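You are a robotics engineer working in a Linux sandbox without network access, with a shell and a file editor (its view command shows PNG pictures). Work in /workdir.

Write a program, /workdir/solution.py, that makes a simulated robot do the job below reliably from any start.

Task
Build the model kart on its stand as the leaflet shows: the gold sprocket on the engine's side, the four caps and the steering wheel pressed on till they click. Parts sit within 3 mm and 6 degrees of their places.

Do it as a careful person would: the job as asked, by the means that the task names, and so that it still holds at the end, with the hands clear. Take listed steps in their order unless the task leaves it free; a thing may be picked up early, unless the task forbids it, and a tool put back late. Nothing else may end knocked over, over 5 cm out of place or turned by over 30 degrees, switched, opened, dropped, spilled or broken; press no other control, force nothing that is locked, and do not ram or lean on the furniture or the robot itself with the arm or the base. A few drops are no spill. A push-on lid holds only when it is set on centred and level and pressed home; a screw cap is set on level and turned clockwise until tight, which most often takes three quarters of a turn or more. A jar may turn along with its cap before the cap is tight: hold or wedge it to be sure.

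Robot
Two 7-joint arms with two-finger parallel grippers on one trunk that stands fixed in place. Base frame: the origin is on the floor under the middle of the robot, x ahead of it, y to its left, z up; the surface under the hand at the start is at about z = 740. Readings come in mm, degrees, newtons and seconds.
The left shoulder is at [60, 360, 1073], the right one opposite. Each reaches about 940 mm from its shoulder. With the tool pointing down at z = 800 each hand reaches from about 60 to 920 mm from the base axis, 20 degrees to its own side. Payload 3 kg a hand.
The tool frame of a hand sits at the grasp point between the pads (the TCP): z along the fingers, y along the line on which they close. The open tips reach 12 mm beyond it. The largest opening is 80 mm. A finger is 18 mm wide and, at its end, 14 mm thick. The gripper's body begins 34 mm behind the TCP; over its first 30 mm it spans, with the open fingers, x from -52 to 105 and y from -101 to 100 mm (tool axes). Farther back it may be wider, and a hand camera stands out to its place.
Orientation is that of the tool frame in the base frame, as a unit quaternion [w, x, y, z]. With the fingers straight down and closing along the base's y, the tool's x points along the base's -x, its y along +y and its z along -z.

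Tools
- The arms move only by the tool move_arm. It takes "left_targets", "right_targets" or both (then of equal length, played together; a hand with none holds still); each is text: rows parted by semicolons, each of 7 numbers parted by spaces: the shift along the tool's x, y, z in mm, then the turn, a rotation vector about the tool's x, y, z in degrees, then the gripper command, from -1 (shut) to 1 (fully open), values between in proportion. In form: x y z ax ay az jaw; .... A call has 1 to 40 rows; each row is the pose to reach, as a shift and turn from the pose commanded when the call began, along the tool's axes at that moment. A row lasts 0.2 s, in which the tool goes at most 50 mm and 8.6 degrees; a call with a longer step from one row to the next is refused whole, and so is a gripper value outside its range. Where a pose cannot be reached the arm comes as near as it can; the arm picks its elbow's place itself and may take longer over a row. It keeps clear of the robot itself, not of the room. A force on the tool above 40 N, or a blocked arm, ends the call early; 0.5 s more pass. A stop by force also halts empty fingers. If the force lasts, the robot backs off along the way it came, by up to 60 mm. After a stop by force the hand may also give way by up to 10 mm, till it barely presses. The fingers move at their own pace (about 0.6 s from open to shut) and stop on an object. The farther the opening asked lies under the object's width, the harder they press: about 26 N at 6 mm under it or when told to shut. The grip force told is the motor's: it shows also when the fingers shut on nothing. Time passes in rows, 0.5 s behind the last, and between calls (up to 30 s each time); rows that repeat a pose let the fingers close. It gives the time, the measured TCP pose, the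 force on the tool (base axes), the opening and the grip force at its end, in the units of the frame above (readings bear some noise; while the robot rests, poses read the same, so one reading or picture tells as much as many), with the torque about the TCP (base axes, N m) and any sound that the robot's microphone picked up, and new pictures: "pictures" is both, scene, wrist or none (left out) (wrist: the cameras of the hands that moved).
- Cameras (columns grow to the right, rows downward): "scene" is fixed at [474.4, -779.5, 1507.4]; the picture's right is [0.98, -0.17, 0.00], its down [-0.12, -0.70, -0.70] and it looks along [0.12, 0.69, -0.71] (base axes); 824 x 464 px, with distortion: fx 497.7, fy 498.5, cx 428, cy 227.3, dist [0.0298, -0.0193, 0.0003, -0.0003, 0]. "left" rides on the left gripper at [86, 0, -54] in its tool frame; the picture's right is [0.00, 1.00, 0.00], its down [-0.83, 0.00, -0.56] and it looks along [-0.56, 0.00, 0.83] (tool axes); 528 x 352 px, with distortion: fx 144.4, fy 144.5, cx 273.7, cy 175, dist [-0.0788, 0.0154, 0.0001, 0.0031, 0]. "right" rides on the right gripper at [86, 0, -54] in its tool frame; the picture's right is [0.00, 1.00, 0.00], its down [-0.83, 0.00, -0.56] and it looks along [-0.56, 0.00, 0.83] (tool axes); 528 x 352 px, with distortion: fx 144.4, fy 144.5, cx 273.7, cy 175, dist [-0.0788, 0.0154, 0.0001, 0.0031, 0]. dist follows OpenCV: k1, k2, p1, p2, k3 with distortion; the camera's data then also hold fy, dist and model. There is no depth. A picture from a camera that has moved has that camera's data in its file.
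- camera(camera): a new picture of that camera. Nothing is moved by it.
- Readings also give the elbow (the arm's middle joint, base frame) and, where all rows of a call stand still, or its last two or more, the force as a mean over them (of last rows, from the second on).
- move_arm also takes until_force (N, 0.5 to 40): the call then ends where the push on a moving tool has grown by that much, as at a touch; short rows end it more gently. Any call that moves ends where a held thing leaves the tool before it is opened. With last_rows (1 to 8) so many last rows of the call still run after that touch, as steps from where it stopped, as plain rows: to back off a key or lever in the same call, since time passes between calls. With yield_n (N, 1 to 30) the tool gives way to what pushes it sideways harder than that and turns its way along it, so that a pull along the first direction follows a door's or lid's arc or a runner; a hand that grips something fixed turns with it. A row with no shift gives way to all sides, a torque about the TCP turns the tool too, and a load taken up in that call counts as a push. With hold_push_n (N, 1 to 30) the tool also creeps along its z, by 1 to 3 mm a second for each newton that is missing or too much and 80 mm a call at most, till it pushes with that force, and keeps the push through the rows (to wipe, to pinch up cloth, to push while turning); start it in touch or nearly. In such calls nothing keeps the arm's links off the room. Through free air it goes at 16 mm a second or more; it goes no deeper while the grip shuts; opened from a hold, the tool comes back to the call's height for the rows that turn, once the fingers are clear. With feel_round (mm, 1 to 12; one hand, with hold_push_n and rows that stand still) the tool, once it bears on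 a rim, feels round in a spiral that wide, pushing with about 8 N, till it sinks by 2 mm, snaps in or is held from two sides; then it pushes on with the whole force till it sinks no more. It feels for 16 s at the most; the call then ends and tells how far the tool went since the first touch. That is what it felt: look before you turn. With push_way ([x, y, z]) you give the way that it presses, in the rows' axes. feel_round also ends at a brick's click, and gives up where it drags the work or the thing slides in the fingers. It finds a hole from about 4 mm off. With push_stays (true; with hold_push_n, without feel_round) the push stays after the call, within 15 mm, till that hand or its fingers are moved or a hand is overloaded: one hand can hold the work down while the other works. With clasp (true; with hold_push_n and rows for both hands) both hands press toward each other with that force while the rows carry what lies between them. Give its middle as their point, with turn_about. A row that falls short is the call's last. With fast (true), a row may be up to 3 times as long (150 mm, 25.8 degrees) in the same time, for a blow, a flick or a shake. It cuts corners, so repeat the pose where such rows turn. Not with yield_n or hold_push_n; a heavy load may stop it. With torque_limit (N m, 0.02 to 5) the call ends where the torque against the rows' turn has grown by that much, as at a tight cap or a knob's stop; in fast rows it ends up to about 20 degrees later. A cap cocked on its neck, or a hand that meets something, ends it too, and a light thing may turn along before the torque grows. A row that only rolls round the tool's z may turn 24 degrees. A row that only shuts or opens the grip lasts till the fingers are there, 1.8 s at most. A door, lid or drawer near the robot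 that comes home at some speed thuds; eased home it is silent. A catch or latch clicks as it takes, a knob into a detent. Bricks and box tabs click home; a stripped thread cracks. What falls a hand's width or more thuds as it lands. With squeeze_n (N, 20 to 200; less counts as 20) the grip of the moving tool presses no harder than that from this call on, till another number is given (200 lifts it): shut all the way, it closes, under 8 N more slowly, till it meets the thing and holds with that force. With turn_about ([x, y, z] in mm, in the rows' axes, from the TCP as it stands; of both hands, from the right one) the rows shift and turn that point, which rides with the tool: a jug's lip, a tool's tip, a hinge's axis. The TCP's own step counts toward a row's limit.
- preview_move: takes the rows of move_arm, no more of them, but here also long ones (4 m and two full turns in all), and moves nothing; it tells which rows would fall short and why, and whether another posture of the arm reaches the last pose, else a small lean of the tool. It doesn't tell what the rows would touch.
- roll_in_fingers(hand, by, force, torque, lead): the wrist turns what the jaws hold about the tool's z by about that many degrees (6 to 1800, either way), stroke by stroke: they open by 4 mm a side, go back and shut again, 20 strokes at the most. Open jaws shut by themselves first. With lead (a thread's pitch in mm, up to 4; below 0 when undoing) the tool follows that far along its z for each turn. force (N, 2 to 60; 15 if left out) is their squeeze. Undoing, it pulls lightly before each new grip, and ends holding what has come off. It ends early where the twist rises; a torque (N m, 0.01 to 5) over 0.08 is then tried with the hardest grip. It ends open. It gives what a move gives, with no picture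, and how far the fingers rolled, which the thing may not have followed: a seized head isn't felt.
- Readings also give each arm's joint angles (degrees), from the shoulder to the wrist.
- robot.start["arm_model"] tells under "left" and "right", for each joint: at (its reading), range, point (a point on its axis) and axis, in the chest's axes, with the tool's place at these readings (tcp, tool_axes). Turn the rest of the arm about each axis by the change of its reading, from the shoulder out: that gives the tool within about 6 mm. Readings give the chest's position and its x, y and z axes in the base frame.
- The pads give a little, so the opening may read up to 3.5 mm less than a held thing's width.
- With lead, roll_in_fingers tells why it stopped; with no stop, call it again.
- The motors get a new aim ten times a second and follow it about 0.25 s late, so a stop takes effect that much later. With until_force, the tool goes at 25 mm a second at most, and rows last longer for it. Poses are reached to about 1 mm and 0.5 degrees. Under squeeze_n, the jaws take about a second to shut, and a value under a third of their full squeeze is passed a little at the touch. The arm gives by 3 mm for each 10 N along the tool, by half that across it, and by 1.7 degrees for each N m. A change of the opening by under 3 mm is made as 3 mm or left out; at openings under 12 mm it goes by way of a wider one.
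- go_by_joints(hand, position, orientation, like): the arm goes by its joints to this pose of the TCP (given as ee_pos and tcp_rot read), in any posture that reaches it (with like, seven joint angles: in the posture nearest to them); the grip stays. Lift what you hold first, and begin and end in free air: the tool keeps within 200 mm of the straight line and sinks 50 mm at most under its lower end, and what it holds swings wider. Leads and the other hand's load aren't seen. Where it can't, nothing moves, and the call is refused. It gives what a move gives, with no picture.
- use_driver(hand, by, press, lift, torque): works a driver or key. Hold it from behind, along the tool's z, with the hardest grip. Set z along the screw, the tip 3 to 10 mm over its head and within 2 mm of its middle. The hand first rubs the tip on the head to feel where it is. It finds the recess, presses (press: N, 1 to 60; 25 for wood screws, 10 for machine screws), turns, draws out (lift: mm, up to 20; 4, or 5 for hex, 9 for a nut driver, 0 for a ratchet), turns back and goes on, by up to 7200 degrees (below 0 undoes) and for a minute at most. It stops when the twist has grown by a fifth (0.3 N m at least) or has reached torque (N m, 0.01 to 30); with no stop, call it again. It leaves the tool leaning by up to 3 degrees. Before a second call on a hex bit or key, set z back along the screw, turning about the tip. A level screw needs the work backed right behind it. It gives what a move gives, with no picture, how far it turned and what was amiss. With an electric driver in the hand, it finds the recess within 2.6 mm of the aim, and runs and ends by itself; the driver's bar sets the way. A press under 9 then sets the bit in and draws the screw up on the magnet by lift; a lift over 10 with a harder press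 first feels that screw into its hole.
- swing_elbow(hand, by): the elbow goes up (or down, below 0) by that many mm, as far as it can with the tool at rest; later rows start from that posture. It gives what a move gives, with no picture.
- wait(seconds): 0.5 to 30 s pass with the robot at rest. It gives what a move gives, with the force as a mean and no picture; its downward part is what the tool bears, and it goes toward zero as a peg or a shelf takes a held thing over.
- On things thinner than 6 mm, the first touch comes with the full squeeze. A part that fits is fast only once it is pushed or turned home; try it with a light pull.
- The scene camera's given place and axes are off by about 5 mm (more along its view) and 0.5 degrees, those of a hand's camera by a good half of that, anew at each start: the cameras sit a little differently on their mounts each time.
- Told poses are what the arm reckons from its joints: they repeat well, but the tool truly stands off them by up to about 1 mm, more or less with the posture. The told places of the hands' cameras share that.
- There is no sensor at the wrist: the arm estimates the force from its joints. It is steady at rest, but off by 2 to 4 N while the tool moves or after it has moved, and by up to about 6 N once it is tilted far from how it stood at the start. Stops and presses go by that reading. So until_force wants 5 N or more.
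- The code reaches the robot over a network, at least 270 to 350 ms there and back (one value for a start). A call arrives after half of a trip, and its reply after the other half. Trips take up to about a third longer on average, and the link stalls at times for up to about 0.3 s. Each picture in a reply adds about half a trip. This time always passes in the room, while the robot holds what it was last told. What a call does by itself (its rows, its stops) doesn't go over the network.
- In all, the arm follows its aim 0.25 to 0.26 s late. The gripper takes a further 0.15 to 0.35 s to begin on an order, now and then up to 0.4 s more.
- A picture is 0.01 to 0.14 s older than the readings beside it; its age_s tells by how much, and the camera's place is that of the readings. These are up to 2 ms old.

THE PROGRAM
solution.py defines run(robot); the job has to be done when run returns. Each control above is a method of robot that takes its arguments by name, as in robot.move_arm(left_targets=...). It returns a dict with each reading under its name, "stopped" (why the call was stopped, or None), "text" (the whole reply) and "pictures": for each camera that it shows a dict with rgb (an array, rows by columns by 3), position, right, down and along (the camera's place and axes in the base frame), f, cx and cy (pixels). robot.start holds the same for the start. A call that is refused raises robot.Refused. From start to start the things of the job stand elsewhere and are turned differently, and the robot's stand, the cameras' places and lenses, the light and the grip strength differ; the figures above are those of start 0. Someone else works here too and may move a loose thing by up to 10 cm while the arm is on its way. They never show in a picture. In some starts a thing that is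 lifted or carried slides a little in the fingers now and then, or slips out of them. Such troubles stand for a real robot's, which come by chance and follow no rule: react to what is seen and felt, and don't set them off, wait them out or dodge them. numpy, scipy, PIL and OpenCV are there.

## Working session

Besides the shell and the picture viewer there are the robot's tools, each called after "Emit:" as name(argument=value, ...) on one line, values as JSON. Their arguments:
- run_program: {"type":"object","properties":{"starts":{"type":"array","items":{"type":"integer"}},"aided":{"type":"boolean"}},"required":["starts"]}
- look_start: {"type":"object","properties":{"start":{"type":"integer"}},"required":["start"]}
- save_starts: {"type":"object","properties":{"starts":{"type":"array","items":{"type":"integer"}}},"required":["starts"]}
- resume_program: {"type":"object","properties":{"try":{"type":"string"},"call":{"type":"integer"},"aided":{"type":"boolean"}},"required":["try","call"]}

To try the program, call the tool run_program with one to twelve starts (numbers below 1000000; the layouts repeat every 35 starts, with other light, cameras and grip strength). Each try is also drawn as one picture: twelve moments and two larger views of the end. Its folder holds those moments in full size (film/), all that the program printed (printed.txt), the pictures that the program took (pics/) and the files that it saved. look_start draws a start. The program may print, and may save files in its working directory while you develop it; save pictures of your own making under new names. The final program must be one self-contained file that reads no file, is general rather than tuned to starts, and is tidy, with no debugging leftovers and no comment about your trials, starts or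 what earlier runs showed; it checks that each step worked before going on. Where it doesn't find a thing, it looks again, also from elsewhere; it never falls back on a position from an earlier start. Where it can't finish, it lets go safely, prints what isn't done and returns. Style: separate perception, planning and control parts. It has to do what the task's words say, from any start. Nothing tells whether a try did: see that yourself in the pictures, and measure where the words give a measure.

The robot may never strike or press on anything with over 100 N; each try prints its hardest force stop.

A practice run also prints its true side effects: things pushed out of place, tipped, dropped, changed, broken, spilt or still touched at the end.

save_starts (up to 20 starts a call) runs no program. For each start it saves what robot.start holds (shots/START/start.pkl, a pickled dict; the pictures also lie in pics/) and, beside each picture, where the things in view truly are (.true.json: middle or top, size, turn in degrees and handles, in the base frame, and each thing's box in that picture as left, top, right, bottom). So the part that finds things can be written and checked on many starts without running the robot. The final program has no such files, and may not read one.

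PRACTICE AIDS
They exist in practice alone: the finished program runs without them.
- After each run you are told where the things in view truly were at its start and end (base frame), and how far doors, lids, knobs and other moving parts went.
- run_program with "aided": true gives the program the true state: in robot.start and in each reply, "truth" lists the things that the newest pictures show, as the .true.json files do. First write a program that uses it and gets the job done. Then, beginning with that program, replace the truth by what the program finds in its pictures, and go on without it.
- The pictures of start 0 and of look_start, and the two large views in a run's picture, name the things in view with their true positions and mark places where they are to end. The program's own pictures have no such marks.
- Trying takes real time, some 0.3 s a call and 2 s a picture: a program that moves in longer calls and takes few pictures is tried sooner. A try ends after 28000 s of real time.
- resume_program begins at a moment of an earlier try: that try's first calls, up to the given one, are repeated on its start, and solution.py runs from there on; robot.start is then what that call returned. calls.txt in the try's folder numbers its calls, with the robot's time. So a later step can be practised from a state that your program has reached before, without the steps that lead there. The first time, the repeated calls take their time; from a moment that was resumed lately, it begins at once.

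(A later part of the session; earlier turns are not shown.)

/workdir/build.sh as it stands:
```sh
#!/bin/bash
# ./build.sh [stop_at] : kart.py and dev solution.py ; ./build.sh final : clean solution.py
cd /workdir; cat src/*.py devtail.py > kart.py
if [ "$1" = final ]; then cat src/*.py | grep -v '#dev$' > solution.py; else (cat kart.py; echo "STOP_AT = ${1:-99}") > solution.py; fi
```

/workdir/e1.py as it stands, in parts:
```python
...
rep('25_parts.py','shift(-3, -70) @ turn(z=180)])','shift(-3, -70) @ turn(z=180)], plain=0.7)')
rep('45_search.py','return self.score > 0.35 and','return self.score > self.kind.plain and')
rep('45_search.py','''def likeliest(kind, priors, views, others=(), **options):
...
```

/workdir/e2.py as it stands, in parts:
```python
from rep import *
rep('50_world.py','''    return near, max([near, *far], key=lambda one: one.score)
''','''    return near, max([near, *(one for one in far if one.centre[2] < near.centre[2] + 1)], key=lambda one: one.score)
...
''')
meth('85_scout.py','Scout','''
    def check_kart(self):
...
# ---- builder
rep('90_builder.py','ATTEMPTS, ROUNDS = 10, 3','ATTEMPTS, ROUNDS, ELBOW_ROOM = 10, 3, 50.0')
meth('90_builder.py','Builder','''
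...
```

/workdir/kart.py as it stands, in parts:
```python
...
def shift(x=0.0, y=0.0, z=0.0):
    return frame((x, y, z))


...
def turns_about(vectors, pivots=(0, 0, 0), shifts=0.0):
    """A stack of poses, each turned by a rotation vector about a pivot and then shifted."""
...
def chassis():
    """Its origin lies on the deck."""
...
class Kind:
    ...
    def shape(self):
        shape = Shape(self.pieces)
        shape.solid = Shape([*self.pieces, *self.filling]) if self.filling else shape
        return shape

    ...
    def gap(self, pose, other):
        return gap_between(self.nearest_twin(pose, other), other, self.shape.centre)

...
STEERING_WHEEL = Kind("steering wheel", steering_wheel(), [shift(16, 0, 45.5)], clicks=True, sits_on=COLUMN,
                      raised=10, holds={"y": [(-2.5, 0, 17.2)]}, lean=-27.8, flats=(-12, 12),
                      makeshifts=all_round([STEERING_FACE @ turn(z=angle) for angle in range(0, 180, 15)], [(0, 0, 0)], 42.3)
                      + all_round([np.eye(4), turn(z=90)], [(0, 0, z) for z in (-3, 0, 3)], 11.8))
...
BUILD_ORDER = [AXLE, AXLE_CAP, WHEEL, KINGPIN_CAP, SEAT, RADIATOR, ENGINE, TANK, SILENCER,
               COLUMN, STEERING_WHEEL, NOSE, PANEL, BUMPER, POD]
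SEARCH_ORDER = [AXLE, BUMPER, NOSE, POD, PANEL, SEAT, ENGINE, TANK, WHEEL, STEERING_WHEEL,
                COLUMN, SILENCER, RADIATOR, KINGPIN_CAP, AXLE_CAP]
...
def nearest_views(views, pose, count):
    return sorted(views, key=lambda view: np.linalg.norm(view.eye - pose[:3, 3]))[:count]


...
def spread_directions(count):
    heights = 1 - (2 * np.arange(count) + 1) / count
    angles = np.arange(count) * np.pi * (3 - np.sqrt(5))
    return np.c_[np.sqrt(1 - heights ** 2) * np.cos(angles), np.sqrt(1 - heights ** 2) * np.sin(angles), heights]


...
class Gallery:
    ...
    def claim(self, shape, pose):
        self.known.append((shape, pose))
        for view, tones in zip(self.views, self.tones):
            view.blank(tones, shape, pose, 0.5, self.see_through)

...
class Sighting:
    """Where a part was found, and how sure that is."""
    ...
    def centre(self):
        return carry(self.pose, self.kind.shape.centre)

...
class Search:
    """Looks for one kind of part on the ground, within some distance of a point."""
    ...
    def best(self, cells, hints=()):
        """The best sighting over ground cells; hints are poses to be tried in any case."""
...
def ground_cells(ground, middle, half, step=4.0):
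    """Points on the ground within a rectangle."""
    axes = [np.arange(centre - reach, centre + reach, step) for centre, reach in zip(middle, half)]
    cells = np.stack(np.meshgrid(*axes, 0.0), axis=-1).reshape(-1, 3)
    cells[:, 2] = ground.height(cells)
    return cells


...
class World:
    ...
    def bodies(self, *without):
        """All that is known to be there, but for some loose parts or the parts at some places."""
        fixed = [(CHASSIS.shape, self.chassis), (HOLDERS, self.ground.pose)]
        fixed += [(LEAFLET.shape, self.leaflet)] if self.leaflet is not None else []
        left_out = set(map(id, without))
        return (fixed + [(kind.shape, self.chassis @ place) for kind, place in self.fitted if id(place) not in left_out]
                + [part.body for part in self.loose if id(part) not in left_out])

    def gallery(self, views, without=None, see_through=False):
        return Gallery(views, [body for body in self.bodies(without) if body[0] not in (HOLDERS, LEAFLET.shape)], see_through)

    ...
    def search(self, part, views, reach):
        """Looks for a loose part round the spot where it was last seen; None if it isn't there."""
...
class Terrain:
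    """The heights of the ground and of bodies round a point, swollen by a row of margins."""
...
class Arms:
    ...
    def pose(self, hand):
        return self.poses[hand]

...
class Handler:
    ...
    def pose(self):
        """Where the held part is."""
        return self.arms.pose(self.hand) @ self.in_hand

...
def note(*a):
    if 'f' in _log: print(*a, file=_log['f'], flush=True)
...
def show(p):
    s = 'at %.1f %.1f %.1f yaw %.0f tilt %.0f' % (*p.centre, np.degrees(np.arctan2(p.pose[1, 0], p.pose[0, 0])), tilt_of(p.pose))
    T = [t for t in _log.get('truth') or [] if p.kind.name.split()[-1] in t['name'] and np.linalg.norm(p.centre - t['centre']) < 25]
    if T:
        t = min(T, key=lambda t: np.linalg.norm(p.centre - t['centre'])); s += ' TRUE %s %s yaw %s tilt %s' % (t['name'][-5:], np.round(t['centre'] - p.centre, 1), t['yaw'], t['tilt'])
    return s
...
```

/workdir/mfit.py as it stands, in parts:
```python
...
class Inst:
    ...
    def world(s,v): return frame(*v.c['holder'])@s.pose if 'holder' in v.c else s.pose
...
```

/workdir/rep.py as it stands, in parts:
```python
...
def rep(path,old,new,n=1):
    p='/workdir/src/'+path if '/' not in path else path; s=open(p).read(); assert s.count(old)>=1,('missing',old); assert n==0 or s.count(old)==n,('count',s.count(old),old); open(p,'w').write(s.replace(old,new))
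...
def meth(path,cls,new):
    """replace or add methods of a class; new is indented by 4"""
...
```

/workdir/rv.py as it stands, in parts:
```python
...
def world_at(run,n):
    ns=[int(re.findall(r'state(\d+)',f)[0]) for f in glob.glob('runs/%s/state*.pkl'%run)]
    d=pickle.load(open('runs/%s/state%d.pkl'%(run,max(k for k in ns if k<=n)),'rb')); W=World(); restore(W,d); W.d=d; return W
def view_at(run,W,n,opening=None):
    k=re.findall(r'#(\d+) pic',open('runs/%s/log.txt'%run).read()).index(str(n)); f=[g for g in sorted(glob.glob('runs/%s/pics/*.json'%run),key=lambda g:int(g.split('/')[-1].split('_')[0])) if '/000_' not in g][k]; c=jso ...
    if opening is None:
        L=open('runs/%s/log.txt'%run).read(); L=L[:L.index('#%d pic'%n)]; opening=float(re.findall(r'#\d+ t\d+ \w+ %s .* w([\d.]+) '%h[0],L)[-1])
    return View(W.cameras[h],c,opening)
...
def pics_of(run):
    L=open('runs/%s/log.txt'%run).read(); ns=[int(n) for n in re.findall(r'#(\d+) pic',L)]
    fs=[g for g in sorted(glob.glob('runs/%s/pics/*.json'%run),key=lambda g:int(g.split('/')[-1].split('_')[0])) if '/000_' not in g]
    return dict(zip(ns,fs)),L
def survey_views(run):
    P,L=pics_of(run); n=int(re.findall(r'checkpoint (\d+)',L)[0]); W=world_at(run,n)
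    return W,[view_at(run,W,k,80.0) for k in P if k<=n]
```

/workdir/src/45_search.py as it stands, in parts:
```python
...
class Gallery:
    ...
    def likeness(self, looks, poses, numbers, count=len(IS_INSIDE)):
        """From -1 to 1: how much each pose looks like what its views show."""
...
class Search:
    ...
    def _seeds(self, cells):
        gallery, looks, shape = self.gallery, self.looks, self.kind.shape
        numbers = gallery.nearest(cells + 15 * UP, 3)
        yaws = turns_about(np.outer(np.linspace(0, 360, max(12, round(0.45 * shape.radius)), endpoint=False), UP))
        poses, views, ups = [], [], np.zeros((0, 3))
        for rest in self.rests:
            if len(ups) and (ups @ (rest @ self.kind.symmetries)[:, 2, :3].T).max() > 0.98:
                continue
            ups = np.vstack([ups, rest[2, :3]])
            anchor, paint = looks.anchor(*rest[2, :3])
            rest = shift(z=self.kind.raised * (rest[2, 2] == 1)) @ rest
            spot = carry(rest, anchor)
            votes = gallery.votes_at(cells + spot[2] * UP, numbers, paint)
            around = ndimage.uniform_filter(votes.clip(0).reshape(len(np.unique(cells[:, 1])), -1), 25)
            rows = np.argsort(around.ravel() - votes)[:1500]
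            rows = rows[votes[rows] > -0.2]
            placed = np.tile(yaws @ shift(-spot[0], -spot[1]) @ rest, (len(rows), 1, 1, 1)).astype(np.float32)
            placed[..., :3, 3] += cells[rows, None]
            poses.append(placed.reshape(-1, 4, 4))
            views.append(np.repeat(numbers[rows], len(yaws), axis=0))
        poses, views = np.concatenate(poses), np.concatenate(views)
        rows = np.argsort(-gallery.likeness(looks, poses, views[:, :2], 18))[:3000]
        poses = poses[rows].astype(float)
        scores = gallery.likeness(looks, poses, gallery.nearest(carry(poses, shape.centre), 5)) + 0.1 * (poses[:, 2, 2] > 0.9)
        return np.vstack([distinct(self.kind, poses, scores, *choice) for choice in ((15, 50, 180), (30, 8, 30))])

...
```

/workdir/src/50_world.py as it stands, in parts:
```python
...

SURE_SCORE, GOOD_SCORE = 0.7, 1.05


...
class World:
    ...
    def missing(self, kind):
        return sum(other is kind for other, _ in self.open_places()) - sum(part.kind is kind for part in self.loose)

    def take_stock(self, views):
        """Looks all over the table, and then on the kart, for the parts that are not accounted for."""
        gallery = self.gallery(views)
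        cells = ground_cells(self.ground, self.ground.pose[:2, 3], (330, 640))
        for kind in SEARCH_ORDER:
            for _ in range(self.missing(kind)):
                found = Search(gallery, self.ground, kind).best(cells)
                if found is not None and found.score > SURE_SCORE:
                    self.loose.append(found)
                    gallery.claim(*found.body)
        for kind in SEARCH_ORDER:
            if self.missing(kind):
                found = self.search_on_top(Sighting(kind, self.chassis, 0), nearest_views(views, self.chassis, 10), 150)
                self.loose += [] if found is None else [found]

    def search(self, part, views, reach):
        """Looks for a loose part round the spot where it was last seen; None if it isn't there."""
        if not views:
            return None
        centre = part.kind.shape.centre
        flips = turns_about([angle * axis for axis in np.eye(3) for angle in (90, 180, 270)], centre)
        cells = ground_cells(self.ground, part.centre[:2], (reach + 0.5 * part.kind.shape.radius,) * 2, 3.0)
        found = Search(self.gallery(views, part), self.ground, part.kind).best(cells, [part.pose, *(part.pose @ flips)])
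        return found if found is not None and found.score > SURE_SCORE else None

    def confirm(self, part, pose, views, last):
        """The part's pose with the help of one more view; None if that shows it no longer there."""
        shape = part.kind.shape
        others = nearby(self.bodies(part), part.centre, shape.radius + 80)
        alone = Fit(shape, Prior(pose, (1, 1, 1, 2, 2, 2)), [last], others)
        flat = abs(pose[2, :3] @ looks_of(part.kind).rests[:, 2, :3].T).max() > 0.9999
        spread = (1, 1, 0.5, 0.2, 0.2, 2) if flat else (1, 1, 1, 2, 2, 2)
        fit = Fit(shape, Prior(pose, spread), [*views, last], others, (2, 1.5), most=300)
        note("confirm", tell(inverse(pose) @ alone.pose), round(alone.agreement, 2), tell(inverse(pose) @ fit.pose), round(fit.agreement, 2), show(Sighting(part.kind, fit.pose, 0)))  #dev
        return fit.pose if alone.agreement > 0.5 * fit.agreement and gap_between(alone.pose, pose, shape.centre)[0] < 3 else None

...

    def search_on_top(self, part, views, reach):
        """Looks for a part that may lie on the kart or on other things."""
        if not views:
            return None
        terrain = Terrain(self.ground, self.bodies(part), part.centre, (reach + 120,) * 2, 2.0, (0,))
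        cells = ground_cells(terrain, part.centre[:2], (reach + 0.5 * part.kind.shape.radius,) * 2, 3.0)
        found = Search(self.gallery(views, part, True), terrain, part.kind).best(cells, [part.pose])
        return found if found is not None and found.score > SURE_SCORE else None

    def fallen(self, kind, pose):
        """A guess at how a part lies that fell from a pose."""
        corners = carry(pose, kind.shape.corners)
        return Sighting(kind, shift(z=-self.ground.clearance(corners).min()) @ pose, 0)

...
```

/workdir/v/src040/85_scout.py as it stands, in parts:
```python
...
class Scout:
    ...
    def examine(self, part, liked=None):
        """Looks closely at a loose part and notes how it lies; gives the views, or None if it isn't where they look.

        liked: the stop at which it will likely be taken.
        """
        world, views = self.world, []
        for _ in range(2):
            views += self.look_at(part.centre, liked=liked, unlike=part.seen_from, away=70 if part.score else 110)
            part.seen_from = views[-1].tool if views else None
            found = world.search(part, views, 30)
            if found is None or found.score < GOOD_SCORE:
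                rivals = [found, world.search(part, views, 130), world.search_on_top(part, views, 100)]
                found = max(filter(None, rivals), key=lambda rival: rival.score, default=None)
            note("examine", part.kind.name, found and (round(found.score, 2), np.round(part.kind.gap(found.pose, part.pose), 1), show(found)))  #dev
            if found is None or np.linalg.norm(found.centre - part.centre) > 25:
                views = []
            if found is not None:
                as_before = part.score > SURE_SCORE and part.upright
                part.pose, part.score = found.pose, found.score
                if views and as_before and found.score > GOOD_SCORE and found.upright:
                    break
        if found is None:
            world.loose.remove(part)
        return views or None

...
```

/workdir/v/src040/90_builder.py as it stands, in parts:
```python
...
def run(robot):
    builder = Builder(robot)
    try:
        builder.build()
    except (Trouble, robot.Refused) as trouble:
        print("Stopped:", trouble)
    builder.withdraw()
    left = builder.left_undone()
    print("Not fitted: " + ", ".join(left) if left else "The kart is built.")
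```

View /workdir/v/a.png

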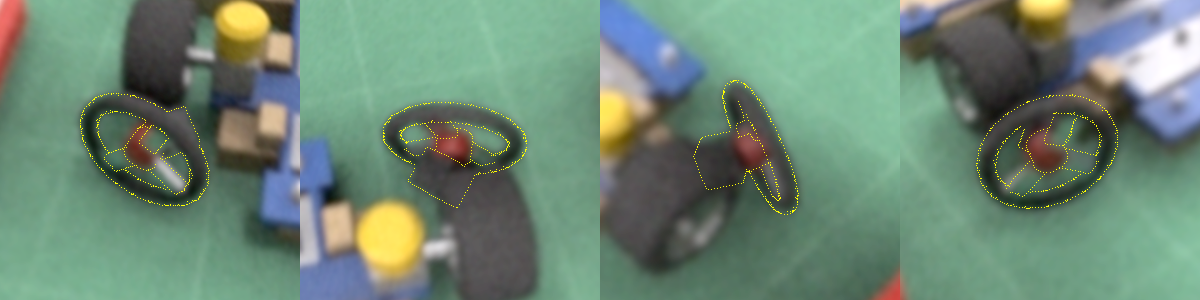

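```bash
cd /workdir && export OMP_NUM_THREADS=1 OPENBLAS_NUM_THREADS=1 && grep -H "^examine" runs/03[0-9]*/log.txt runs/040*/log.txt | python -c "
import sys,re
for l in sys.stdin:
    m=re.search(r'\((\d\.\d+),',l)
    if not m or float(m.group(1))<1.05: print(l[5:].replace('/log.txt:examine','').replace('array','')[:150].strip())
" | head -50
```

```text
030_start141 silencer None
030_start141 silencer (0.95, ([51.8,  1.2]), 'at 531.0 582.0 746.4 yaw 57 tilt 83 TRUE encer [-1.   1.   1.6] yaw -123.0 tilt 85')
030_start141 steering column (0.97, ([0.5, 0.2]), 'at 652.1 -247.9 774.8 yaw -114 tilt 0 TRUE olumn [0.9 0.9 1.2] yaw -114.0 tilt 0')
030_start142 silencer (1.01, ([1., 0.]), 'at 689.6 479.1 747.3 yaw -104 tilt 83 TRUE encer [0.4 0.9 0.7] yaw -104.0 tilt 85')
030_start143 engine (0.89, ([87.7, 55.2]), 'at 582.1 231.3 774.0 yaw 44 tilt 0 TRUE ngine [-0.1 -0.3 -2. ] yaw 44.0 tilt 0')
030_start143 silencer (0.92, ([0.9, 1.6]), 'at 527.1 415.7 755.4 yaw -86 tilt 0 TRUE encer [-0.1 -0.7  0.6] yaw -86.0 tilt 0')
030_start143 silencer (0.95, ([0.2, 0. ]), 'at 526.9 415.7 755.5 yaw -86 tilt 0 TRUE encer [ 0.1 -0.7  0.5] yaw -86.0 tilt 0')
030_start145 engine (1.02, ([0.2, 0.5]), 'at 703.6 202.7 774.5 yaw 73 tilt 0 TRUE ngine [ 1.4  0.3 -2.5] yaw 73.0 tilt 0')
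030_start145 engine (1.02, ([0.4, 0.2]), 'at 703.7 202.4 774.3 yaw 73 tilt 0 TRUE ngine [ 1.3  0.6 -2.3] yaw 73.0 tilt 0')
030_start145 silencer None
030_start145 silencer (0.74, ([ 10. , 101.4]), 'at 644.1 44.5 775.9 yaw -81 tilt 102 TRUE encer [0.9 2.5 4.1] yaw 87.0 tilt 110')
030_start145 steering column (0.88, ([0.2, 0.7]), 'at 700.4 -418.0 775.7 yaw 35 tilt 0 TRUE olumn [-0.4  0.   0.3] yaw 36.0 tilt 0')
030_start145 steering column (1.02, ([0.2, 0.4]), 'at 700.7 -418.0 775.7 yaw 35 tilt 0 TRUE olumn [-0.7  0.   0.3] yaw 36.0 tilt 0')
030_start145 nose cone (0.94, ([0.2, 0.1]), 'at 711.2 -524.9 751.0 yaw -117 tilt 36 TRUE  cone [-0.2 -0.1  1. ] yaw -117.0 tilt 32')
030_start145 nose cone (0.9, ([0.1, 0.2]), 'at 711.3 -524.8 750.9 yaw -117 tilt 36 TRUE  cone [-0.3 -0.2  1.1] yaw -117.0 tilt 32')
030_start146 radiator (1.04, ([0.7, 0.1]), 'at 759.9 452.4 745.0 yaw -63 tilt 94 TRUE iator [ 1.1 -0.4  2. ] yaw -63.0 tilt 94')
030_start147 silencer (0.91, ([0.3, 0.3]), 'at 665.8 417.2 755.0 yaw -54 tilt 0 TRUE encer [ 0.2 -0.2  1. ] yaw 126.0 tilt 0')
030_start147 silencer (0.87, ([0.3, 0.1]), 'at 665.9 417.2 755.2 yaw -54 tilt 0 TRUE encer [ 0.1 -0.2  0.8] yaw 126.0 tilt 0')
030_start147 steering column (0.93, ([0.2, 0.2]), 'at 691.6 -348.7 775.0 yaw -161 tilt 0 TRUE olumn [-0.6  0.7  1. ] yaw -161.0 tilt 0')
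030_start148 front wheel None
030_start148 silencer (1.02, ([1.6, 2. ]), 'at 690.4 202.4 765.3 yaw 141 tilt 2 TRUE encer [-0.4  0.6  0.7] yaw 141.0 tilt 0')
030_start148 silencer (0.96, ([1.7, 1.9]), 'at 690.3 202.3 767.0 yaw 141 tilt 0 TRUE encer [-0.3  0.7 -1. ] yaw 141.0 tilt 0')
030_start148 nose cone (1.0, ([ 61.2, 175.3]), 'at 647.3 -577.9 759.9 yaw 21 tilt 173 TRUE  cone [-1.3  4.9  3.1] yaw -90.0 tilt 92')
030_start149 engine (1.04, ([0.4, 2.4]), 'at 549.9 199.7 774.8 yaw -68 tilt 0 TRUE ngine [ 1.1 -0.7 -2.8] yaw -69.0 tilt 0')
030_start149 engine (0.97, ([0.3, 1.4]), 'at 550.0 199.7 775.1 yaw -69 tilt 0 TRUE ngine [ 1.  -0.7 -3.1] yaw -69.0 tilt 0')
030_start149 silencer (1.04, ([0.6, 0. ]), 'at 508.4 175.3 765.8 yaw -0 tilt 0 TRUE encer [0.6 0.7 0.2] yaw 0.0 tilt 0')
030_start149 silencer (0.98, ([0.3, 0.2]), 'at 508.2 175.5 765.8 yaw -0 tilt 0 TRUE encer [0.8 0.5 0.2] yaw 0.0 tilt 0')
030_start149 nose cone (0.98, ([  7.5, 179.5]), 'at 540.2 -567.3 757.2 yaw -97 tilt 149 TRUE  cone [-0.2  3.3 -5.2] yaw -96.0 tilt 32')
030_start149 nose cone (0.97, ([  7.2, 179.5]), 'at 540.5 -563.3 751.2 yaw -97 tilt 36 TRUE  cone [-0.5 -0.7  0.8] yaw -96.0 tilt 32')
032_start150 silencer (1.03, ([0.9, 0.4]), 'at 391.0 422.4 765.5 yaw 106 tilt 0 TRUE encer [-1.   0.6  0.5] yaw 107.0 tilt 0')
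032_start150 steering column (1.01, ([1.2, 0. ]), 'at 583.4 -265.4 775.2 yaw -90 tilt 0 TRUE olumn [1.6 0.4 0.8] yaw -90.0 tilt 0')
032_start151 front wheel (1.02, ([0.7, 9.6]), 'at 671.2 -111.1 766.3 yaw 74 tilt 13 TRUE wheel [0.8 2.1 1.7] yaw 74.0 tilt 0')
032_start151 engine (1.03, ([0.6, 0.3]), 'at 637.0 338.6 775.6 yaw 22 tilt 0 TRUE ngine [-0.   0.4 -3.6] yaw 21.0 tilt 0')
032_start151 steering column (1.02, ([1.9, 0.7]), 'at 662.3 -217.3 775.0 yaw 139 tilt 0 TRUE olumn [0.7 1.3 1. ] yaw 139.0 tilt 0')
032_start152 silencer (0.98, ([0.6, 2.1]), 'at 413.7 170.6 755.4 yaw -20 tilt 0 TRUE encer [-0.7  0.4  0.6] yaw -21.0 tilt 0')
032_start152 silencer (1.01, ([0.1, 0.2]), 'at 413.6 170.7 755.4 yaw -20 tilt 0 TRUE encer [-0.6  0.3  0.6] yaw -21.0 tilt 0')
032_start152 number panel (1.02, ([0.5, 0. ]), 'at 546.7 -450.7 775.6 yaw 52 tilt 0 TRUE panel [0.3 0.7 1.4] yaw 52.0 tilt 0')
032_start153 engine (0.84, ([1.6, 2.5]), 'at 750.3 236.9 774.8 yaw -132 tilt 0 TRUE ngine [ 0.7  0.1 -2.8] yaw -131.0 tilt 0')
032_start153 engine (1.01, ([0.4, 1.3]), 'at 750.5 236.7 774.5 yaw -131 tilt 0 TRUE ngine [ 0.5  0.3 -2.5] yaw -131.0 tilt 0')
032_start153 silencer (0.97, ([0.5, 4.5]), 'at 631.9 409.3 747.6 yaw -137 tilt 83 TRUE encer [1.1 0.7 0.4] yaw -137.0 tilt 85')
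032_start155 steering column (1.02, ([0.4, 1.2]), 'at 764.0 -322.3 776.3 yaw 146 tilt 0 TRUE olumn [-1.   0.3 -0.3] yaw 145.0 tilt 0')
032_start155 steering column (1.04, ([0.2, 0.9]), 'at 764.1 -322.5 776.2 yaw 145 tilt 0 TRUE olumn [-1.1  0.5 -0.2] yaw 145.0 tilt 0')
032_start157 silencer (0.97, ([0.1, 0. ]), 'at 467.2 491.8 766.5 yaw 96 tilt 0 TRUE encer [-0.2  0.2 -0.5] yaw 96.0 tilt 0')
032_start157 silencer (0.95, ([0.5, 0.4]), 'at 467.3 492.1 766.1 yaw -84 tilt 0 TRUE encer [-0.3 -0.1 -0.1] yaw 96.0 tilt 0')
032_start157 steering column (0.96, ([0.7, 0.6]), 'at 621.4 -197.9 776.0 yaw 47 tilt 0 TRUE olumn [-0.4 -0.1 -0. ] yaw 47.0 tilt 0')
032_start158 silencer (1.0, ([0.9, 0.6]), 'at 585.3 390.3 765.8 yaw 97 tilt 0 TRUE encer [-0.3 -0.3  0.2] yaw -83.0 tilt 0')
032_start158 silencer (0.94, ([0.4, 0.4]), 'at 585.5 390.2 765.5 yaw -83 tilt 0 TRUE encer [-0.5 -0.2  0.5] yaw -83.0 tilt 0')
033_start160 front wheel (0.96, ([0.2, 0.5]), 'at 878.5 -342.7 768.6 yaw -3 tilt 0 TRUE wheel [-0.5 -0.3 -0.6] yaw -4.0 tilt 0')
033_start160 engine (1.02, ([0.5, 1.6]), 'at 807.0 135.8 775.3 yaw 6 tilt 0 TRUE ngine [ 1.   0.2 -3.3] yaw 5.0 tilt 0')
033_start160 engine (0.99, ([0.2, 1.1]), 'at 806.9 135.7 775.2 yaw 5 tilt 0 TRUE ngine [ 1.1  0.3 -3.2] yaw 5.0 tilt 0')Traceback (most recent call last):
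  File "<string>", line 5, in <module>
    if not m or float(m.group(1))<1.05: print(l[5:].replace('/log.txt:examine','').replace('array','')[:150].strip())
                                        ~~~~~^^^^^^^^^^^^^^^^^^^^^^^^^^^^^^^^^^^^^^^^^^^^^^^^^^^^^^^^^^^^^^^^^^^^^^^^
BrokenPipeError: [Errno 32] Broken pipe
```

```bash
cd /workdir && export OMP_NUM_THREADS=1 OPENBLAS_NUM_THREADS=1 && cat > t4.py <<'E'
from pf import *
import time
run='040_start205'
W=world_at(run,448)
W.loose=[p for p in W.loose if p.kind is not STEERING_WHEEL]
P,L=pics_of(run)
V=[view_at(run,W,n,79.6) for n in P if 456<n<505]; print(len(V))
def top(W,kind,views,ups,centre,reach):
    part=Sighting(kind,shift(*centre),0)
    terrain = Terrain(W.ground, W.bodies(part), part.centre, (reach + 120,) * 2, 2.0, (0,))
    cells = ground_cells(terrain, part.centre[:2], (reach + 0.5 * part.kind.shape.radius,) * 2, 3.0)
    return Search(W.gallery(views, part, True), terrain, part.kind,ups).best(cells, [part.pose])
for k in [STEERING_WHEEL]+[k for k in BUILD_ORDER if k is not STEERING_WHEEL]:
    t=time.time(); f=top(W,k,nearest_views(V,W.chassis,10),spread_directions(60),W.chassis[:3,3],150); g=top(W,k,nearest_views(V,W.chassis,10),None,W.chassis[:3,3],150)
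    print(k.name,round(f.score,2),show(f),'| rests',round(g.score,2),round(time.time()-t))
V=[view_at(run,W,n,79.6) for n in (448,450,452,454)]
for vs in (V[:2],V[2:]):
  print([(k.name[-6:],round(top(W,k,vs,spread_directions(60),(645,-41,770),100).score,2)) for k in BUILD_ORDER])
E
python t4.py
```

```text
24
steering wheel 0.86 at 674.0 -28.6 770.2 yaw 131 tilt 75 | rests 0.06 8
rear axle 0.15 at 729.6 30.9 766.0 yaw -45 tilt 0 | rests 0.21 7
axle cap 0.21 at 594.8 1.5 779.1 yaw -91 tilt 0 | rests 0.05 7
front wheel 0.09 at 767.4 127.3 765.6 yaw 130 tilt 97 | rests 0.12 7
kingpin cap 0.35 at 691.3 1.0 789.8 yaw -132 tilt 90 | rests 0.08 5
seat 0.12 at 770.9 117.8 796.0 yaw -4 tilt 20 | rests 0.0 10
radiator 0.1 at 745.1 83.5 793.5 yaw 1 tilt 0 | rests 0.1 8
engine 0.16 at 770.9 103.9 787.2 yaw -136 tilt 109 | rests 0.07 9
fuel tank 0.06 at 743.6 84.4 782.4 yaw -1 tilt 0 | rests 0.14 6
silencer 0.2 at 780.7 115.1 798.9 yaw -167 tilt 68 | rests 0.13 8
steering column 0.14 at 772.8 75.2 796.8 yaw 21 tilt 11 | rests 0.18 7
nose cone 0.08 at 749.7 82.3 778.8 yaw -0 tilt 0 | rests 0.08 10
number panel 0.26 at 760.0 105.0 807.6 yaw -78 tilt 25 | rests 0.2 7
rear bumper 0.04 at 735.7 32.1 789.6 yaw -45 tilt 138 | rests 0.1 13
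side pod 0.12 at 734.0 112.6 793.6 yaw 165 tilt 12 | rests 0.03 9
[('r axle', 0.08), ('le cap', -0.01), (' wheel', 0.33), ('in cap', 0.49), ('seat', 0.37), ('diator', 0.14), ('engine', 0.18), ('l tank', 0.3), ('lencer', 0.3), ('column', 0.22), (' wheel', 0.72), ('e cone', 0.05), (' panel', 0.08), ('bumper', 0.28), ('de pod', 0.02)]
[('r axle', 0.12), ('le cap', 0.05), (' wheel', 0.34), ('in cap', 0.55), ('seat', 0.35), ('diator', 0.36), ('engine', 0.34), ('l tank', 0.31), ('lencer', 0.38), ('column', 0.41), (' wheel', 0.3), ('e cone', 0.06), (' panel', -0.45), ('bumper', 0.33), ('de pod', 0.14)]
```

```bash
cd /workdir && export OMP_NUM_THREADS=1 OPENBLAS_NUM_THREADS=1 && python - <<'E'
from rep import *
rep('50_world.py','SURE_SCORE, GOOD_SCORE = 0.7, 1.05\n','SURE_SCORE, FAIR_SCORE, GOOD_SCORE = 0.7, 0.85, 1.05\nANY_WAY_UP = spread_directions(60)\n')
meth('50_world.py','World','''
    def take_stock(self, views):
        """Looks all over the table and on the kart for the parts that are not accounted for, at last also for leaning ones."""
        gallery = self.gallery(views)
        cells = ground_cells(self.ground, self.ground.pose[:2, 3], (330, 640))
        for ups in (None, ANY_WAY_UP):
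            for kind in SEARCH_ORDER:
                for _ in range(self.missing(kind)):
                    found = Search(gallery, self.ground, kind, ups).best(cells)
                    if found is not None and found.score > SURE_SCORE:
                        self.loose.append(found)
                        gallery.claim(*found.body)
            for kind in filter(self.missing, SEARCH_ORDER):
                found = self.search_on_top(Sighting(kind, self.chassis, 0), nearest_views(views, self.chassis, 10), 150, ups)
                if found.score > SURE_SCORE:
                    self.loose.append(found)
                    gallery.claim(*found.body)

    def search(self, part, views, reach, ups=None):
        """The best sighting of a loose part on the ground round the spot where it was last seen, or None."""
        centre = part.kind.shape.centre
        flips = turns_about([angle * axis for axis in np.eye(3) for angle in (90, 180, 270)], centre)
        cells = ground_cells(self.ground, part.centre[:2], (reach + 0.5 * part.kind.shape.radius,) * 2, 3.0)
        return Search(self.gallery(views, part), self.ground, part.kind, ups).best(cells, [part.pose, *(part.pose @ flips)])

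    def search_on_top(self, part, views, reach, ups=None):
        """As search, for a part that may lie on the kart or on other things."""
        terrain = Terrain(self.ground, self.bodies(part), part.centre, (reach + 120,) * 2, 2.0, (0,))
        cells = ground_cells(terrain, part.centre[:2], (reach + 0.5 * part.kind.shape.radius,) * 2, 3.0)
        return Search(self.gallery(views, part, True), terrain, part.kind, ups).best(cells, [part.pose])
''')
rep('50_world.py','''        """The best sighting of a loose part on the ground round the spot where it was last seen, or None."""''','''        """The best sighting of a loose part on the ground, round the spot where it was last seen."""''')
# move search_on_top next to search, add find
s=open('src/50_world.py').read()
i=s.index('    def search_on_top'); j=s.index('    def fallen'); blk=s[i:j]; s=s[:i]+s[j:]
find='''    def find(self, part, views):
        """Looks for a loose part where it was last seen, and farther off and in odder poses unless it shows well there.

        Gives None if it doesn't show at all.
        """
        found = self.search(part, views, 30)
        for enough, reach, ups in ((GOOD_SCORE, 130, None), (FAIR_SCORE, 100, ANY_WAY_UP)):
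            if found.score < enough:
                rivals = found, self.search(part, views, reach, ups), self.search_on_top(part, views, 100, ups)
                found = max(rivals, key=lambda rival: rival.score)
        return found if found.score > SURE_SCORE else None

'''
k=s.index('    def confirm'); s=s[:k]+blk+find+s[k:]; open('src/50_world.py','w').write(s)
rep('85_scout.py','''            found = world.search(part, views, 30)
            if found is None or found.score < GOOD_SCORE:
                rivals = [found, world.search(part, views, 130), world.search_on_top(part, views, 100)]
                found = max(filter(None, rivals), key=lambda rival: rival.score, default=None)
''','''            found = world.find(part, views) if views else None
''')
E
grep -n "nearest_views" -A4 src/68_sights.py src/30_views.py src/40_fit.py | head -12; grep -n "world.search\|\.search(" src/*.py; sed -n '/def survey(/,/^$/p' src/85_scout.py
```

```text
src/40_fit.py:118:def nearest_views(views, pose, count):
src/40_fit.py-119-    return sorted(views, key=lambda view: np.linalg.norm(view.eye - pose[:3, 3]))[:count]
src/40_fit.py-120-
src/40_fit.py-121-
src/40_fit.py-122-def reconcile(groups, chassis_pose):
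--
src/40_fit.py:125:        near = nearest_views(views, chassis_pose, count)
src/40_fit.py-126-        return Fit(CHASSIS.shape, Prior(chassis_pose, spread), near, most=400).pose
src/40_fit.py-127-
src/40_fit.py-128-    spots = np.array([fitted(views, 6, (3, 3, 3, 0.5, 0.5, 0.5))[:3, 3] for views in groups])
src/40_fit.py-129-    for views, spot in zip(groups, spots):
src/50_world.py:119:        found = self.search(part, views, 30)
src/50_world.py:122:                rivals = found, self.search(part, views, reach, ups), self.search_on_top(part, views, 100, ups)
    def survey(self, offset=(0, 0, 0)):
        """Looks at the whole table anew."""
        shots = self._sweep(self.world.chassis[:3, 3] + offset)
        self.world.loose = []
        self.world.take_stock([View(self.world.cameras[hand], *shot) for hand in HANDS for shot in shots[hand]])
```

```bash
cd /workdir && export OMP_NUM_THREADS=1 OPENBLAS_NUM_THREADS=1 && python - <<'E'
from rep import *
rep('90_builder.py','''    except (Trouble, robot.Refused) as trouble:
        print("Stopped:", trouble)
''','''    except Exception as trouble:
        note(traceback.format_exc())  #dev
        print("Stopped:", trouble)
''')
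E
./build.sh; cat > t5.py <<'E'
from pf import *
import time,sys,resource
for run in sys.argv[1:]:
    W,V=survey_views(run); t=time.time()
    G=W.gallery(V); cells = ground_cells(W.ground, W.ground.pose[:2, 3], (330, 640))
    R=[(k,Search(G,W.ground,k,ANY_WAY_UP).best(cells)) for k in BUILD_ORDER]
    print(run,[k.name for k in BUILD_ORDER if W.missing(k)],[(k.name[-6:],round(f.score,2),f.centre.round()) for k,f in R if f and f.score>0.45],round(time.time()-t),resource.getrusage(0).ru_maxrss//1024,flush=True)
E
python t5.py 039_start201 040_start205 040_start208 & python t5.py 039_start202 040_start204 040_start212; wait
```

```text
039_start201 ['seat'] [('le cap', 0.57, array([ 795., -565.,  748.])), ('seat', 0.57, array([ 302., -308.,  766.])), ('l tank', 0.73, array([858., -80., 758.]))] 72 906
039_start202 [] [('le cap', 0.59, array([ 640., -559.,  746.])), ('l tank', 0.69, array([ 116., -312.,  761.]))] 73 908
040_start204 [] [('le cap', 0.6, array([ 788., -558.,  746.])), ('seat', 0.49, array([ 300., -274.,  765.])), ('l tank', 0.68, array([ 887., -159.,  754.]))] 66 913
040_start205 [] [('le cap', 0.5, array([ 856., -441.,  752.])), ('seat', 0.5, array([416., 658., 776.])), ('l tank', 0.51, array([989.,  10., 756.]))] 69 913
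040_start212 [] [('le cap', 0.66, array([ 896., -513.,  747.])), ('l tank', 0.65, array([904.,   8., 758.]))] 66 913
040_start208 [] [('le cap', 0.64, array([ 803., -491.,  750.])), ('l tank', 0.65, array([ 929., -157.,  758.]))] 64 913
```

```bash
cd /workdir && export OMP_NUM_THREADS=1 OPENBLAS_NUM_THREADS=1 && python - <<'E'
from rep import *
rep('45_search.py','''        poses, views, ups = [], [], np.zeros((0, 3))
''','''        poses, scores, ups = np.zeros((0, 4, 4)), np.zeros(0), np.zeros((0, 3))
''')
rep('45_search.py','''            poses.append(placed.reshape(-1, 4, 4))
            views.append(np.repeat(numbers[rows], len(yaws), axis=0))
        poses, views = np.concatenate(poses), np.concatenate(views)
        rows = np.argsort(-gallery.likeness(looks, poses, views[:, :2], 18))[:3000]
        poses = poses[rows].astype(float)
''','''            placed, views = placed.reshape(-1, 4, 4), np.repeat(numbers[rows, :2], len(yaws), axis=0)
            poses, scores = np.concatenate([poses, placed]), np.r_[scores, gallery.likeness(looks, placed, views, 18)]
            rows = np.argsort(-scores)[:3000]
            poses, scores = poses[rows], scores[rows]
''')
rep('50_world.py','0.7, 0.85, 1.05','0.7, 0.82, 1.05')
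rep('50_world.py','''        for ups in (None, ANY_WAY_UP):
''','''        for enough, ups in ((SURE_SCORE, None), (FAIR_SCORE, ANY_WAY_UP)):
''')
rep('50_world.py','''                    if found is not None and found.score > SURE_SCORE:
                        self.loose''','''                    if found is not None and found.score > enough:
                        self.loose''')
rep('50_world.py','''                if found.score > SURE_SCORE:
                    self.loose''','''                if found.score > enough:
                    self.loose''')
E
./build.sh; cat > t6.py <<'E'
from pf import *
import time,sys,resource
for run in sys.argv[1:]:
    W,V=survey_views(run); t=time.time(); old=W.loose; W.loose=[]; W.take_stock(V)
    print(run,len(old),len(W.loose),[k.name for k in BUILD_ORDER if W.missing(k)],[(p.kind.name,round(p.score,2),show(p)) for p in W.loose if not any(q.kind is p.kind and p.kind.gap(p.pose,q.pose)[0]<2 and p.kind.gap(p.pose,q.pose)[1]<6 for q in old)],round(time.time()-t),resource.getrusage(0).ru_maxrss//1024,flush=True)
E
python t6.py 039_start201 040_start205 040_start208 & python t6.py 039_start202 040_start204 040_start212; wait; python - <<'E'
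from pf import *
run='040_start205'
W=world_at(run,448)
part=[p for p in W.loose if p.kind is STEERING_WHEEL][0]
fall=W.fallen(STEERING_WHEEL, shift(645.6-part.centre[0],-41.1-part.centre[1],60)@part.pose); W.loose.remove(part); W.loose.append(fall); part=fall
V=[view_at(run,W,n,79.6) for n in (448,450,452,454)]
for vs in (V[:2],V): f=W.find(part,vs); print(f and (f.score,show(f)))
W.loose.remove(part); P,L=pics_of(run); W.loose=[]
W.take_stock([view_at(run,W,n,79.6) for n in P if 456<n<505]); print([(p.kind.name,round(p.score,2)) for p in W.loose])
E
```

```text
039_start202 19 19 [] [] 19 308
039_start201 18 18 ['seat'] [] 32 308
040_start204 19 19 [] [] 16 326
040_start205 19 19 [] [] 16 326
040_start212 19 19 [] [] 16 328
040_start208 19 19 [] [] 17 328
(0.8933268847642442, 'at 674.9 -28.5 771.1 yaw 131 tilt 78')
(0.8958475106767791, 'at 674.5 -28.5 770.6 yaw 125 tilt 68')
[('rear bumper', 1.59), ('nose cone', 1.27), ('side pod', 1.74), ('side pod', 1.69), ('number panel', 1.27), ('steering wheel', 0.86)]
```

```bash
cd /workdir && export OMP_NUM_THREADS=1 OPENBLAS_NUM_THREADS=1 && python - <<'E'
from pf import *
run='040_start205'
W=world_at(run,445); d=W.d
part=[p for p in W.loose if p.kind is STEERING_WHEEL][0]
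fall=W.fallen(STEERING_WHEEL, shift(645.6-part.centre[0],-41.1-part.centre[1],60)@part.pose)
d['loose']=[l for l in d['loose'] if l[0]!='steering wheel']+[('steering wheel',fall.pose,0)]
d['n']=445; d['asked']={'left':0,'right':80.0}; d['out']={'left'}
pickle.dump(d,open('v/st205.pkl','wb'))
E
echo /workdir/v/st205.pkl > resume.txt; ./build.sh 14; tail -3 solution.py | cut -c1-100
```

```text
    note('END real %.0f cpu %.0f' % (time.time() - _log['t0'], time.process_time()))
import numpy as _np; _np.set_printoptions(legacy='1.25')
STOP_AT = 14
```

Emit:
resume_program(try="040_start205", call=445, aided=true)

```text
start 205: the program ran to its end; ended at 1286 s after 139 calls; force stops 0; side effects: none; picture: runs/041_start205/film.png
truly, at the start (base frame, mm): kart rear axle middle [793.0, 285.0, 770.0], turned -90.0 degrees; kart front wheel middle [718.0, -228.0, 768.0], turned 43.0 degrees; side pod middle [606.0, 168.0, 761.0], turned -90.0 degrees; kart front wheel middle [763.0, -135.0, 769.0], turned -90.0 degrees; side pod middle [605.0, -8.0, 761.0], turned -90.0 degrees; kart seat middle [902.0, 195.0, 779.0], turned -136.0 degrees; kart engine middle [744.0, 385.0, 772.0], turned -58.0 degrees; kart radiator middle [675.0, 345.0, 775.0], turned -144.0 degrees; kart silencer middle [600.0, 371.0, 766.0], turned -111.0 degrees; steering column middle [808.0, -189.0, 776.0], turned -92.0 degrees; kart fuel tank middle [877.0, -231.0, 766.0], turned -52.0 degrees; number panel middle [850.0, -82.0, 777.0], turned 45.0 degrees; nose cone middle [789.0, -389.0, 751.0], turned 92.0 degrees; kart rear bumper middle [802.0, 516.0, 761.0], turned -45.0 degrees; axle cap middle [702.0, 509.0, 753.0], turned 59.0 degrees; kingpin cap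 middle [837.0, -150.0, 756.0], turned -174.0 degrees
truly, at the end (base frame, mm): kart rear axle middle [745.0, 165.0, 781.0], turned -90.0 degrees; kart front wheel middle [805.0, 4.0, 779.0], turned -90.0 degrees; side pod middle [605.0, 168.0, 761.0], turned -90.0 degrees; kart front wheel middle [682.0, 6.0, 779.0], turned 85.0 degrees; side pod middle [604.0, -8.0, 761.0], turned -91.0 degrees; kart seat middle [744.0, 120.0, 797.0], turned -90.0 degrees; kart engine middle [704.0, 119.0, 790.0], turned -91.0 degrees; kart radiator middle [785.0, 118.0, 793.0], turned 90.0 degrees; kart silencer middle [744.0, 194.0, 784.0], turned 90.0 degrees; steering column middle [744.0, 64.0, 794.0], turned -90.0 degrees; kart fuel tank middle [744.0, 31.0, 784.0], turned -90.0 degrees; number panel middle [849.0, -83.0, 777.0], turned 45.0 degrees; nose cone middle [789.0, -389.0, 751.0], turned 92.0 degrees; kart rear bumper middle [802.0, 516.0, 761.0], turned -45.0 degrees; axle cap middle [698.0, 165.0, 792.0], turned 90.0 degrees; kingpin cap middle [696.0, 4.0, 793.0], turned 76.0 degrees
Stopped: dev stop
Not fitted: nose cone, number panel, rear bumper, side pod, side pod, a pressed-on part that came loose
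```

```bash
cd /workdir && grep -v "settle\|pic \|move " runs/041_start205/log.txt | cut -c1-170 | head -60; grep -c snap runs/041_start205/log.txt
```

```text
===== steering wheel
examine steering wheel (0.91, array([ 32.2, 172.9]), 'at 674.6 -28.4 770.4 yaw 119 tilt 65')
examine steering wheel (0.77, array([0.4, 0.7]), 'at 674.3 -28.6 770.5 yaw 119 tilt 64')
plan steering wheel ('right', False, False, 9.3, 42.3, 56.3, 56.3, '[671.8 -31.9 774.7 | -93.2 122.7 10.0]', '[-1.0 -1.5 19.9 | -28.8 -143.5 -27.7]')
confirm [0.3 -0.4 -0.8 | 0.7 0.3 0.3] 0.36 [0.2 -0.2 0.1 | 0.3 0.1 0.1] 0.37 at 674.4 -28.6 770.8 yaw 119 tilt 64
reach True [0.0 0.2 -0.7 | 0.2 -0.2 -0.0]
pick failed 25.2 42.3
examine steering wheel None
examine steering wheel None
examine steering wheel (0.86, array([0.6, 6.4]), 'at 681.4 -22.3 767.4 yaw 109 tilt 35')
examine steering wheel (0.92, array([ 0.9, 16.4]), 'at 682.3 -22.4 767.5 yaw 124 tilt 38')
plan steering wheel ('right', False, False, 6.2, 5.424817631141195, 19.424817631141195, 19.424817631141195, '[659.8 -27.0 784.9 | -76.1 163.1 -0.0]', '[12.8 12.6 35.2 | -
confirm [-0.5 -0.9 0.3 | -0.9 -0.0 1.7] 0.37 [-0.1 -0.3 0.1 | -0.7 0.3 0.8] 0.41 at 682.4 -22.4 767.7 yaw 124 tilt 39
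reach True [0.1 0.1 -0.8 | 0.1 0.2 0.1]
grip 6.1 5.424817631141195
in hand [0.4 -0.3 -0.6 | 1.0 0.1 1.1] 0.69 at 682.5 -23.9 833.0 yaw 124 tilt 39
examine steering wheel (0.98, array([0.6, 1.3]), 'at 654.9 -110.3 764.6 yaw 148 tilt 0')
examine steering wheel (1.07, array([0.5, 0.4]), 'at 655.3 -110.0 764.5 yaw 149 tilt 0')
plan steering wheel ('right', True, False, 3.7, 42.9340246549109, 56.9340246549109, 53.9340246549109, '[655.1 -109.3 770.7 | 60.7 160.9 -13.3]', '[-2.0 -0.4 20.5 | -172.2
confirm [-0.6 0.2 -0.1 | 0.4 -0.9 -0.2] 0.6 [0.0 -0.0 0.1 | 0.0 -0.1 0.1] 0.6 at 655.3 -110.0 764.7 yaw 149 tilt 0
reach True [0.0 0.5 -0.2 | -0.1 0.0 0.2]
grip 41.9 42.9340246549109
in hand [-0.6 0.1 -0.2 | 0.1 -0.3 0.1] 1.09 at 655.3 -110.1 804.5 yaw 149 tilt 1
in hand [-0.1 0.1 0.2 | -0.2 -0.0 -0.1] 0.85 at 744.7 69.8 856.5 yaw -90 tilt 0
in hand [0.1 0.1 0.1 | -0.2 0.1 0.2] 0.68 at 745.3 69.4 837.4 yaw -90 tilt 0
chassis [-0.2 -0.2 0.6 | 0.1 -0.0 -0.1] 0.48 2068
aim [0.7 0.8 9.7 | -0.3 0.0 0.3]
down [-0.6  0.4  2.7]
== checkpoint 583 fitted 14 real 184 cpu 65 MB 333
Traceback (most recent call last):
  File "solution.py", line 2886, in run
    builder.build()
    ~~~~~~~~~~~~~^^
  File "solution.py", line 2768, in build
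    visits[id(place)] += 1 if self.fit(kind, place) else 2
                              ~~~~~~~~^^^^^^^^^^^^^
  File "solution.py", line 2945, in fit
    if len(s.world.fitted) >= STOP_AT: raise Trouble('dev stop')
                                       ^^^^^^^^^^^^^^^^^^^^^^^^^
<run_path>.Trouble: dev stop

END real 186 cpu 65
1
```

```bash
cd /workdir && ./build.sh && cp solution.py v/sol042.py
```

```text
(no output)
```

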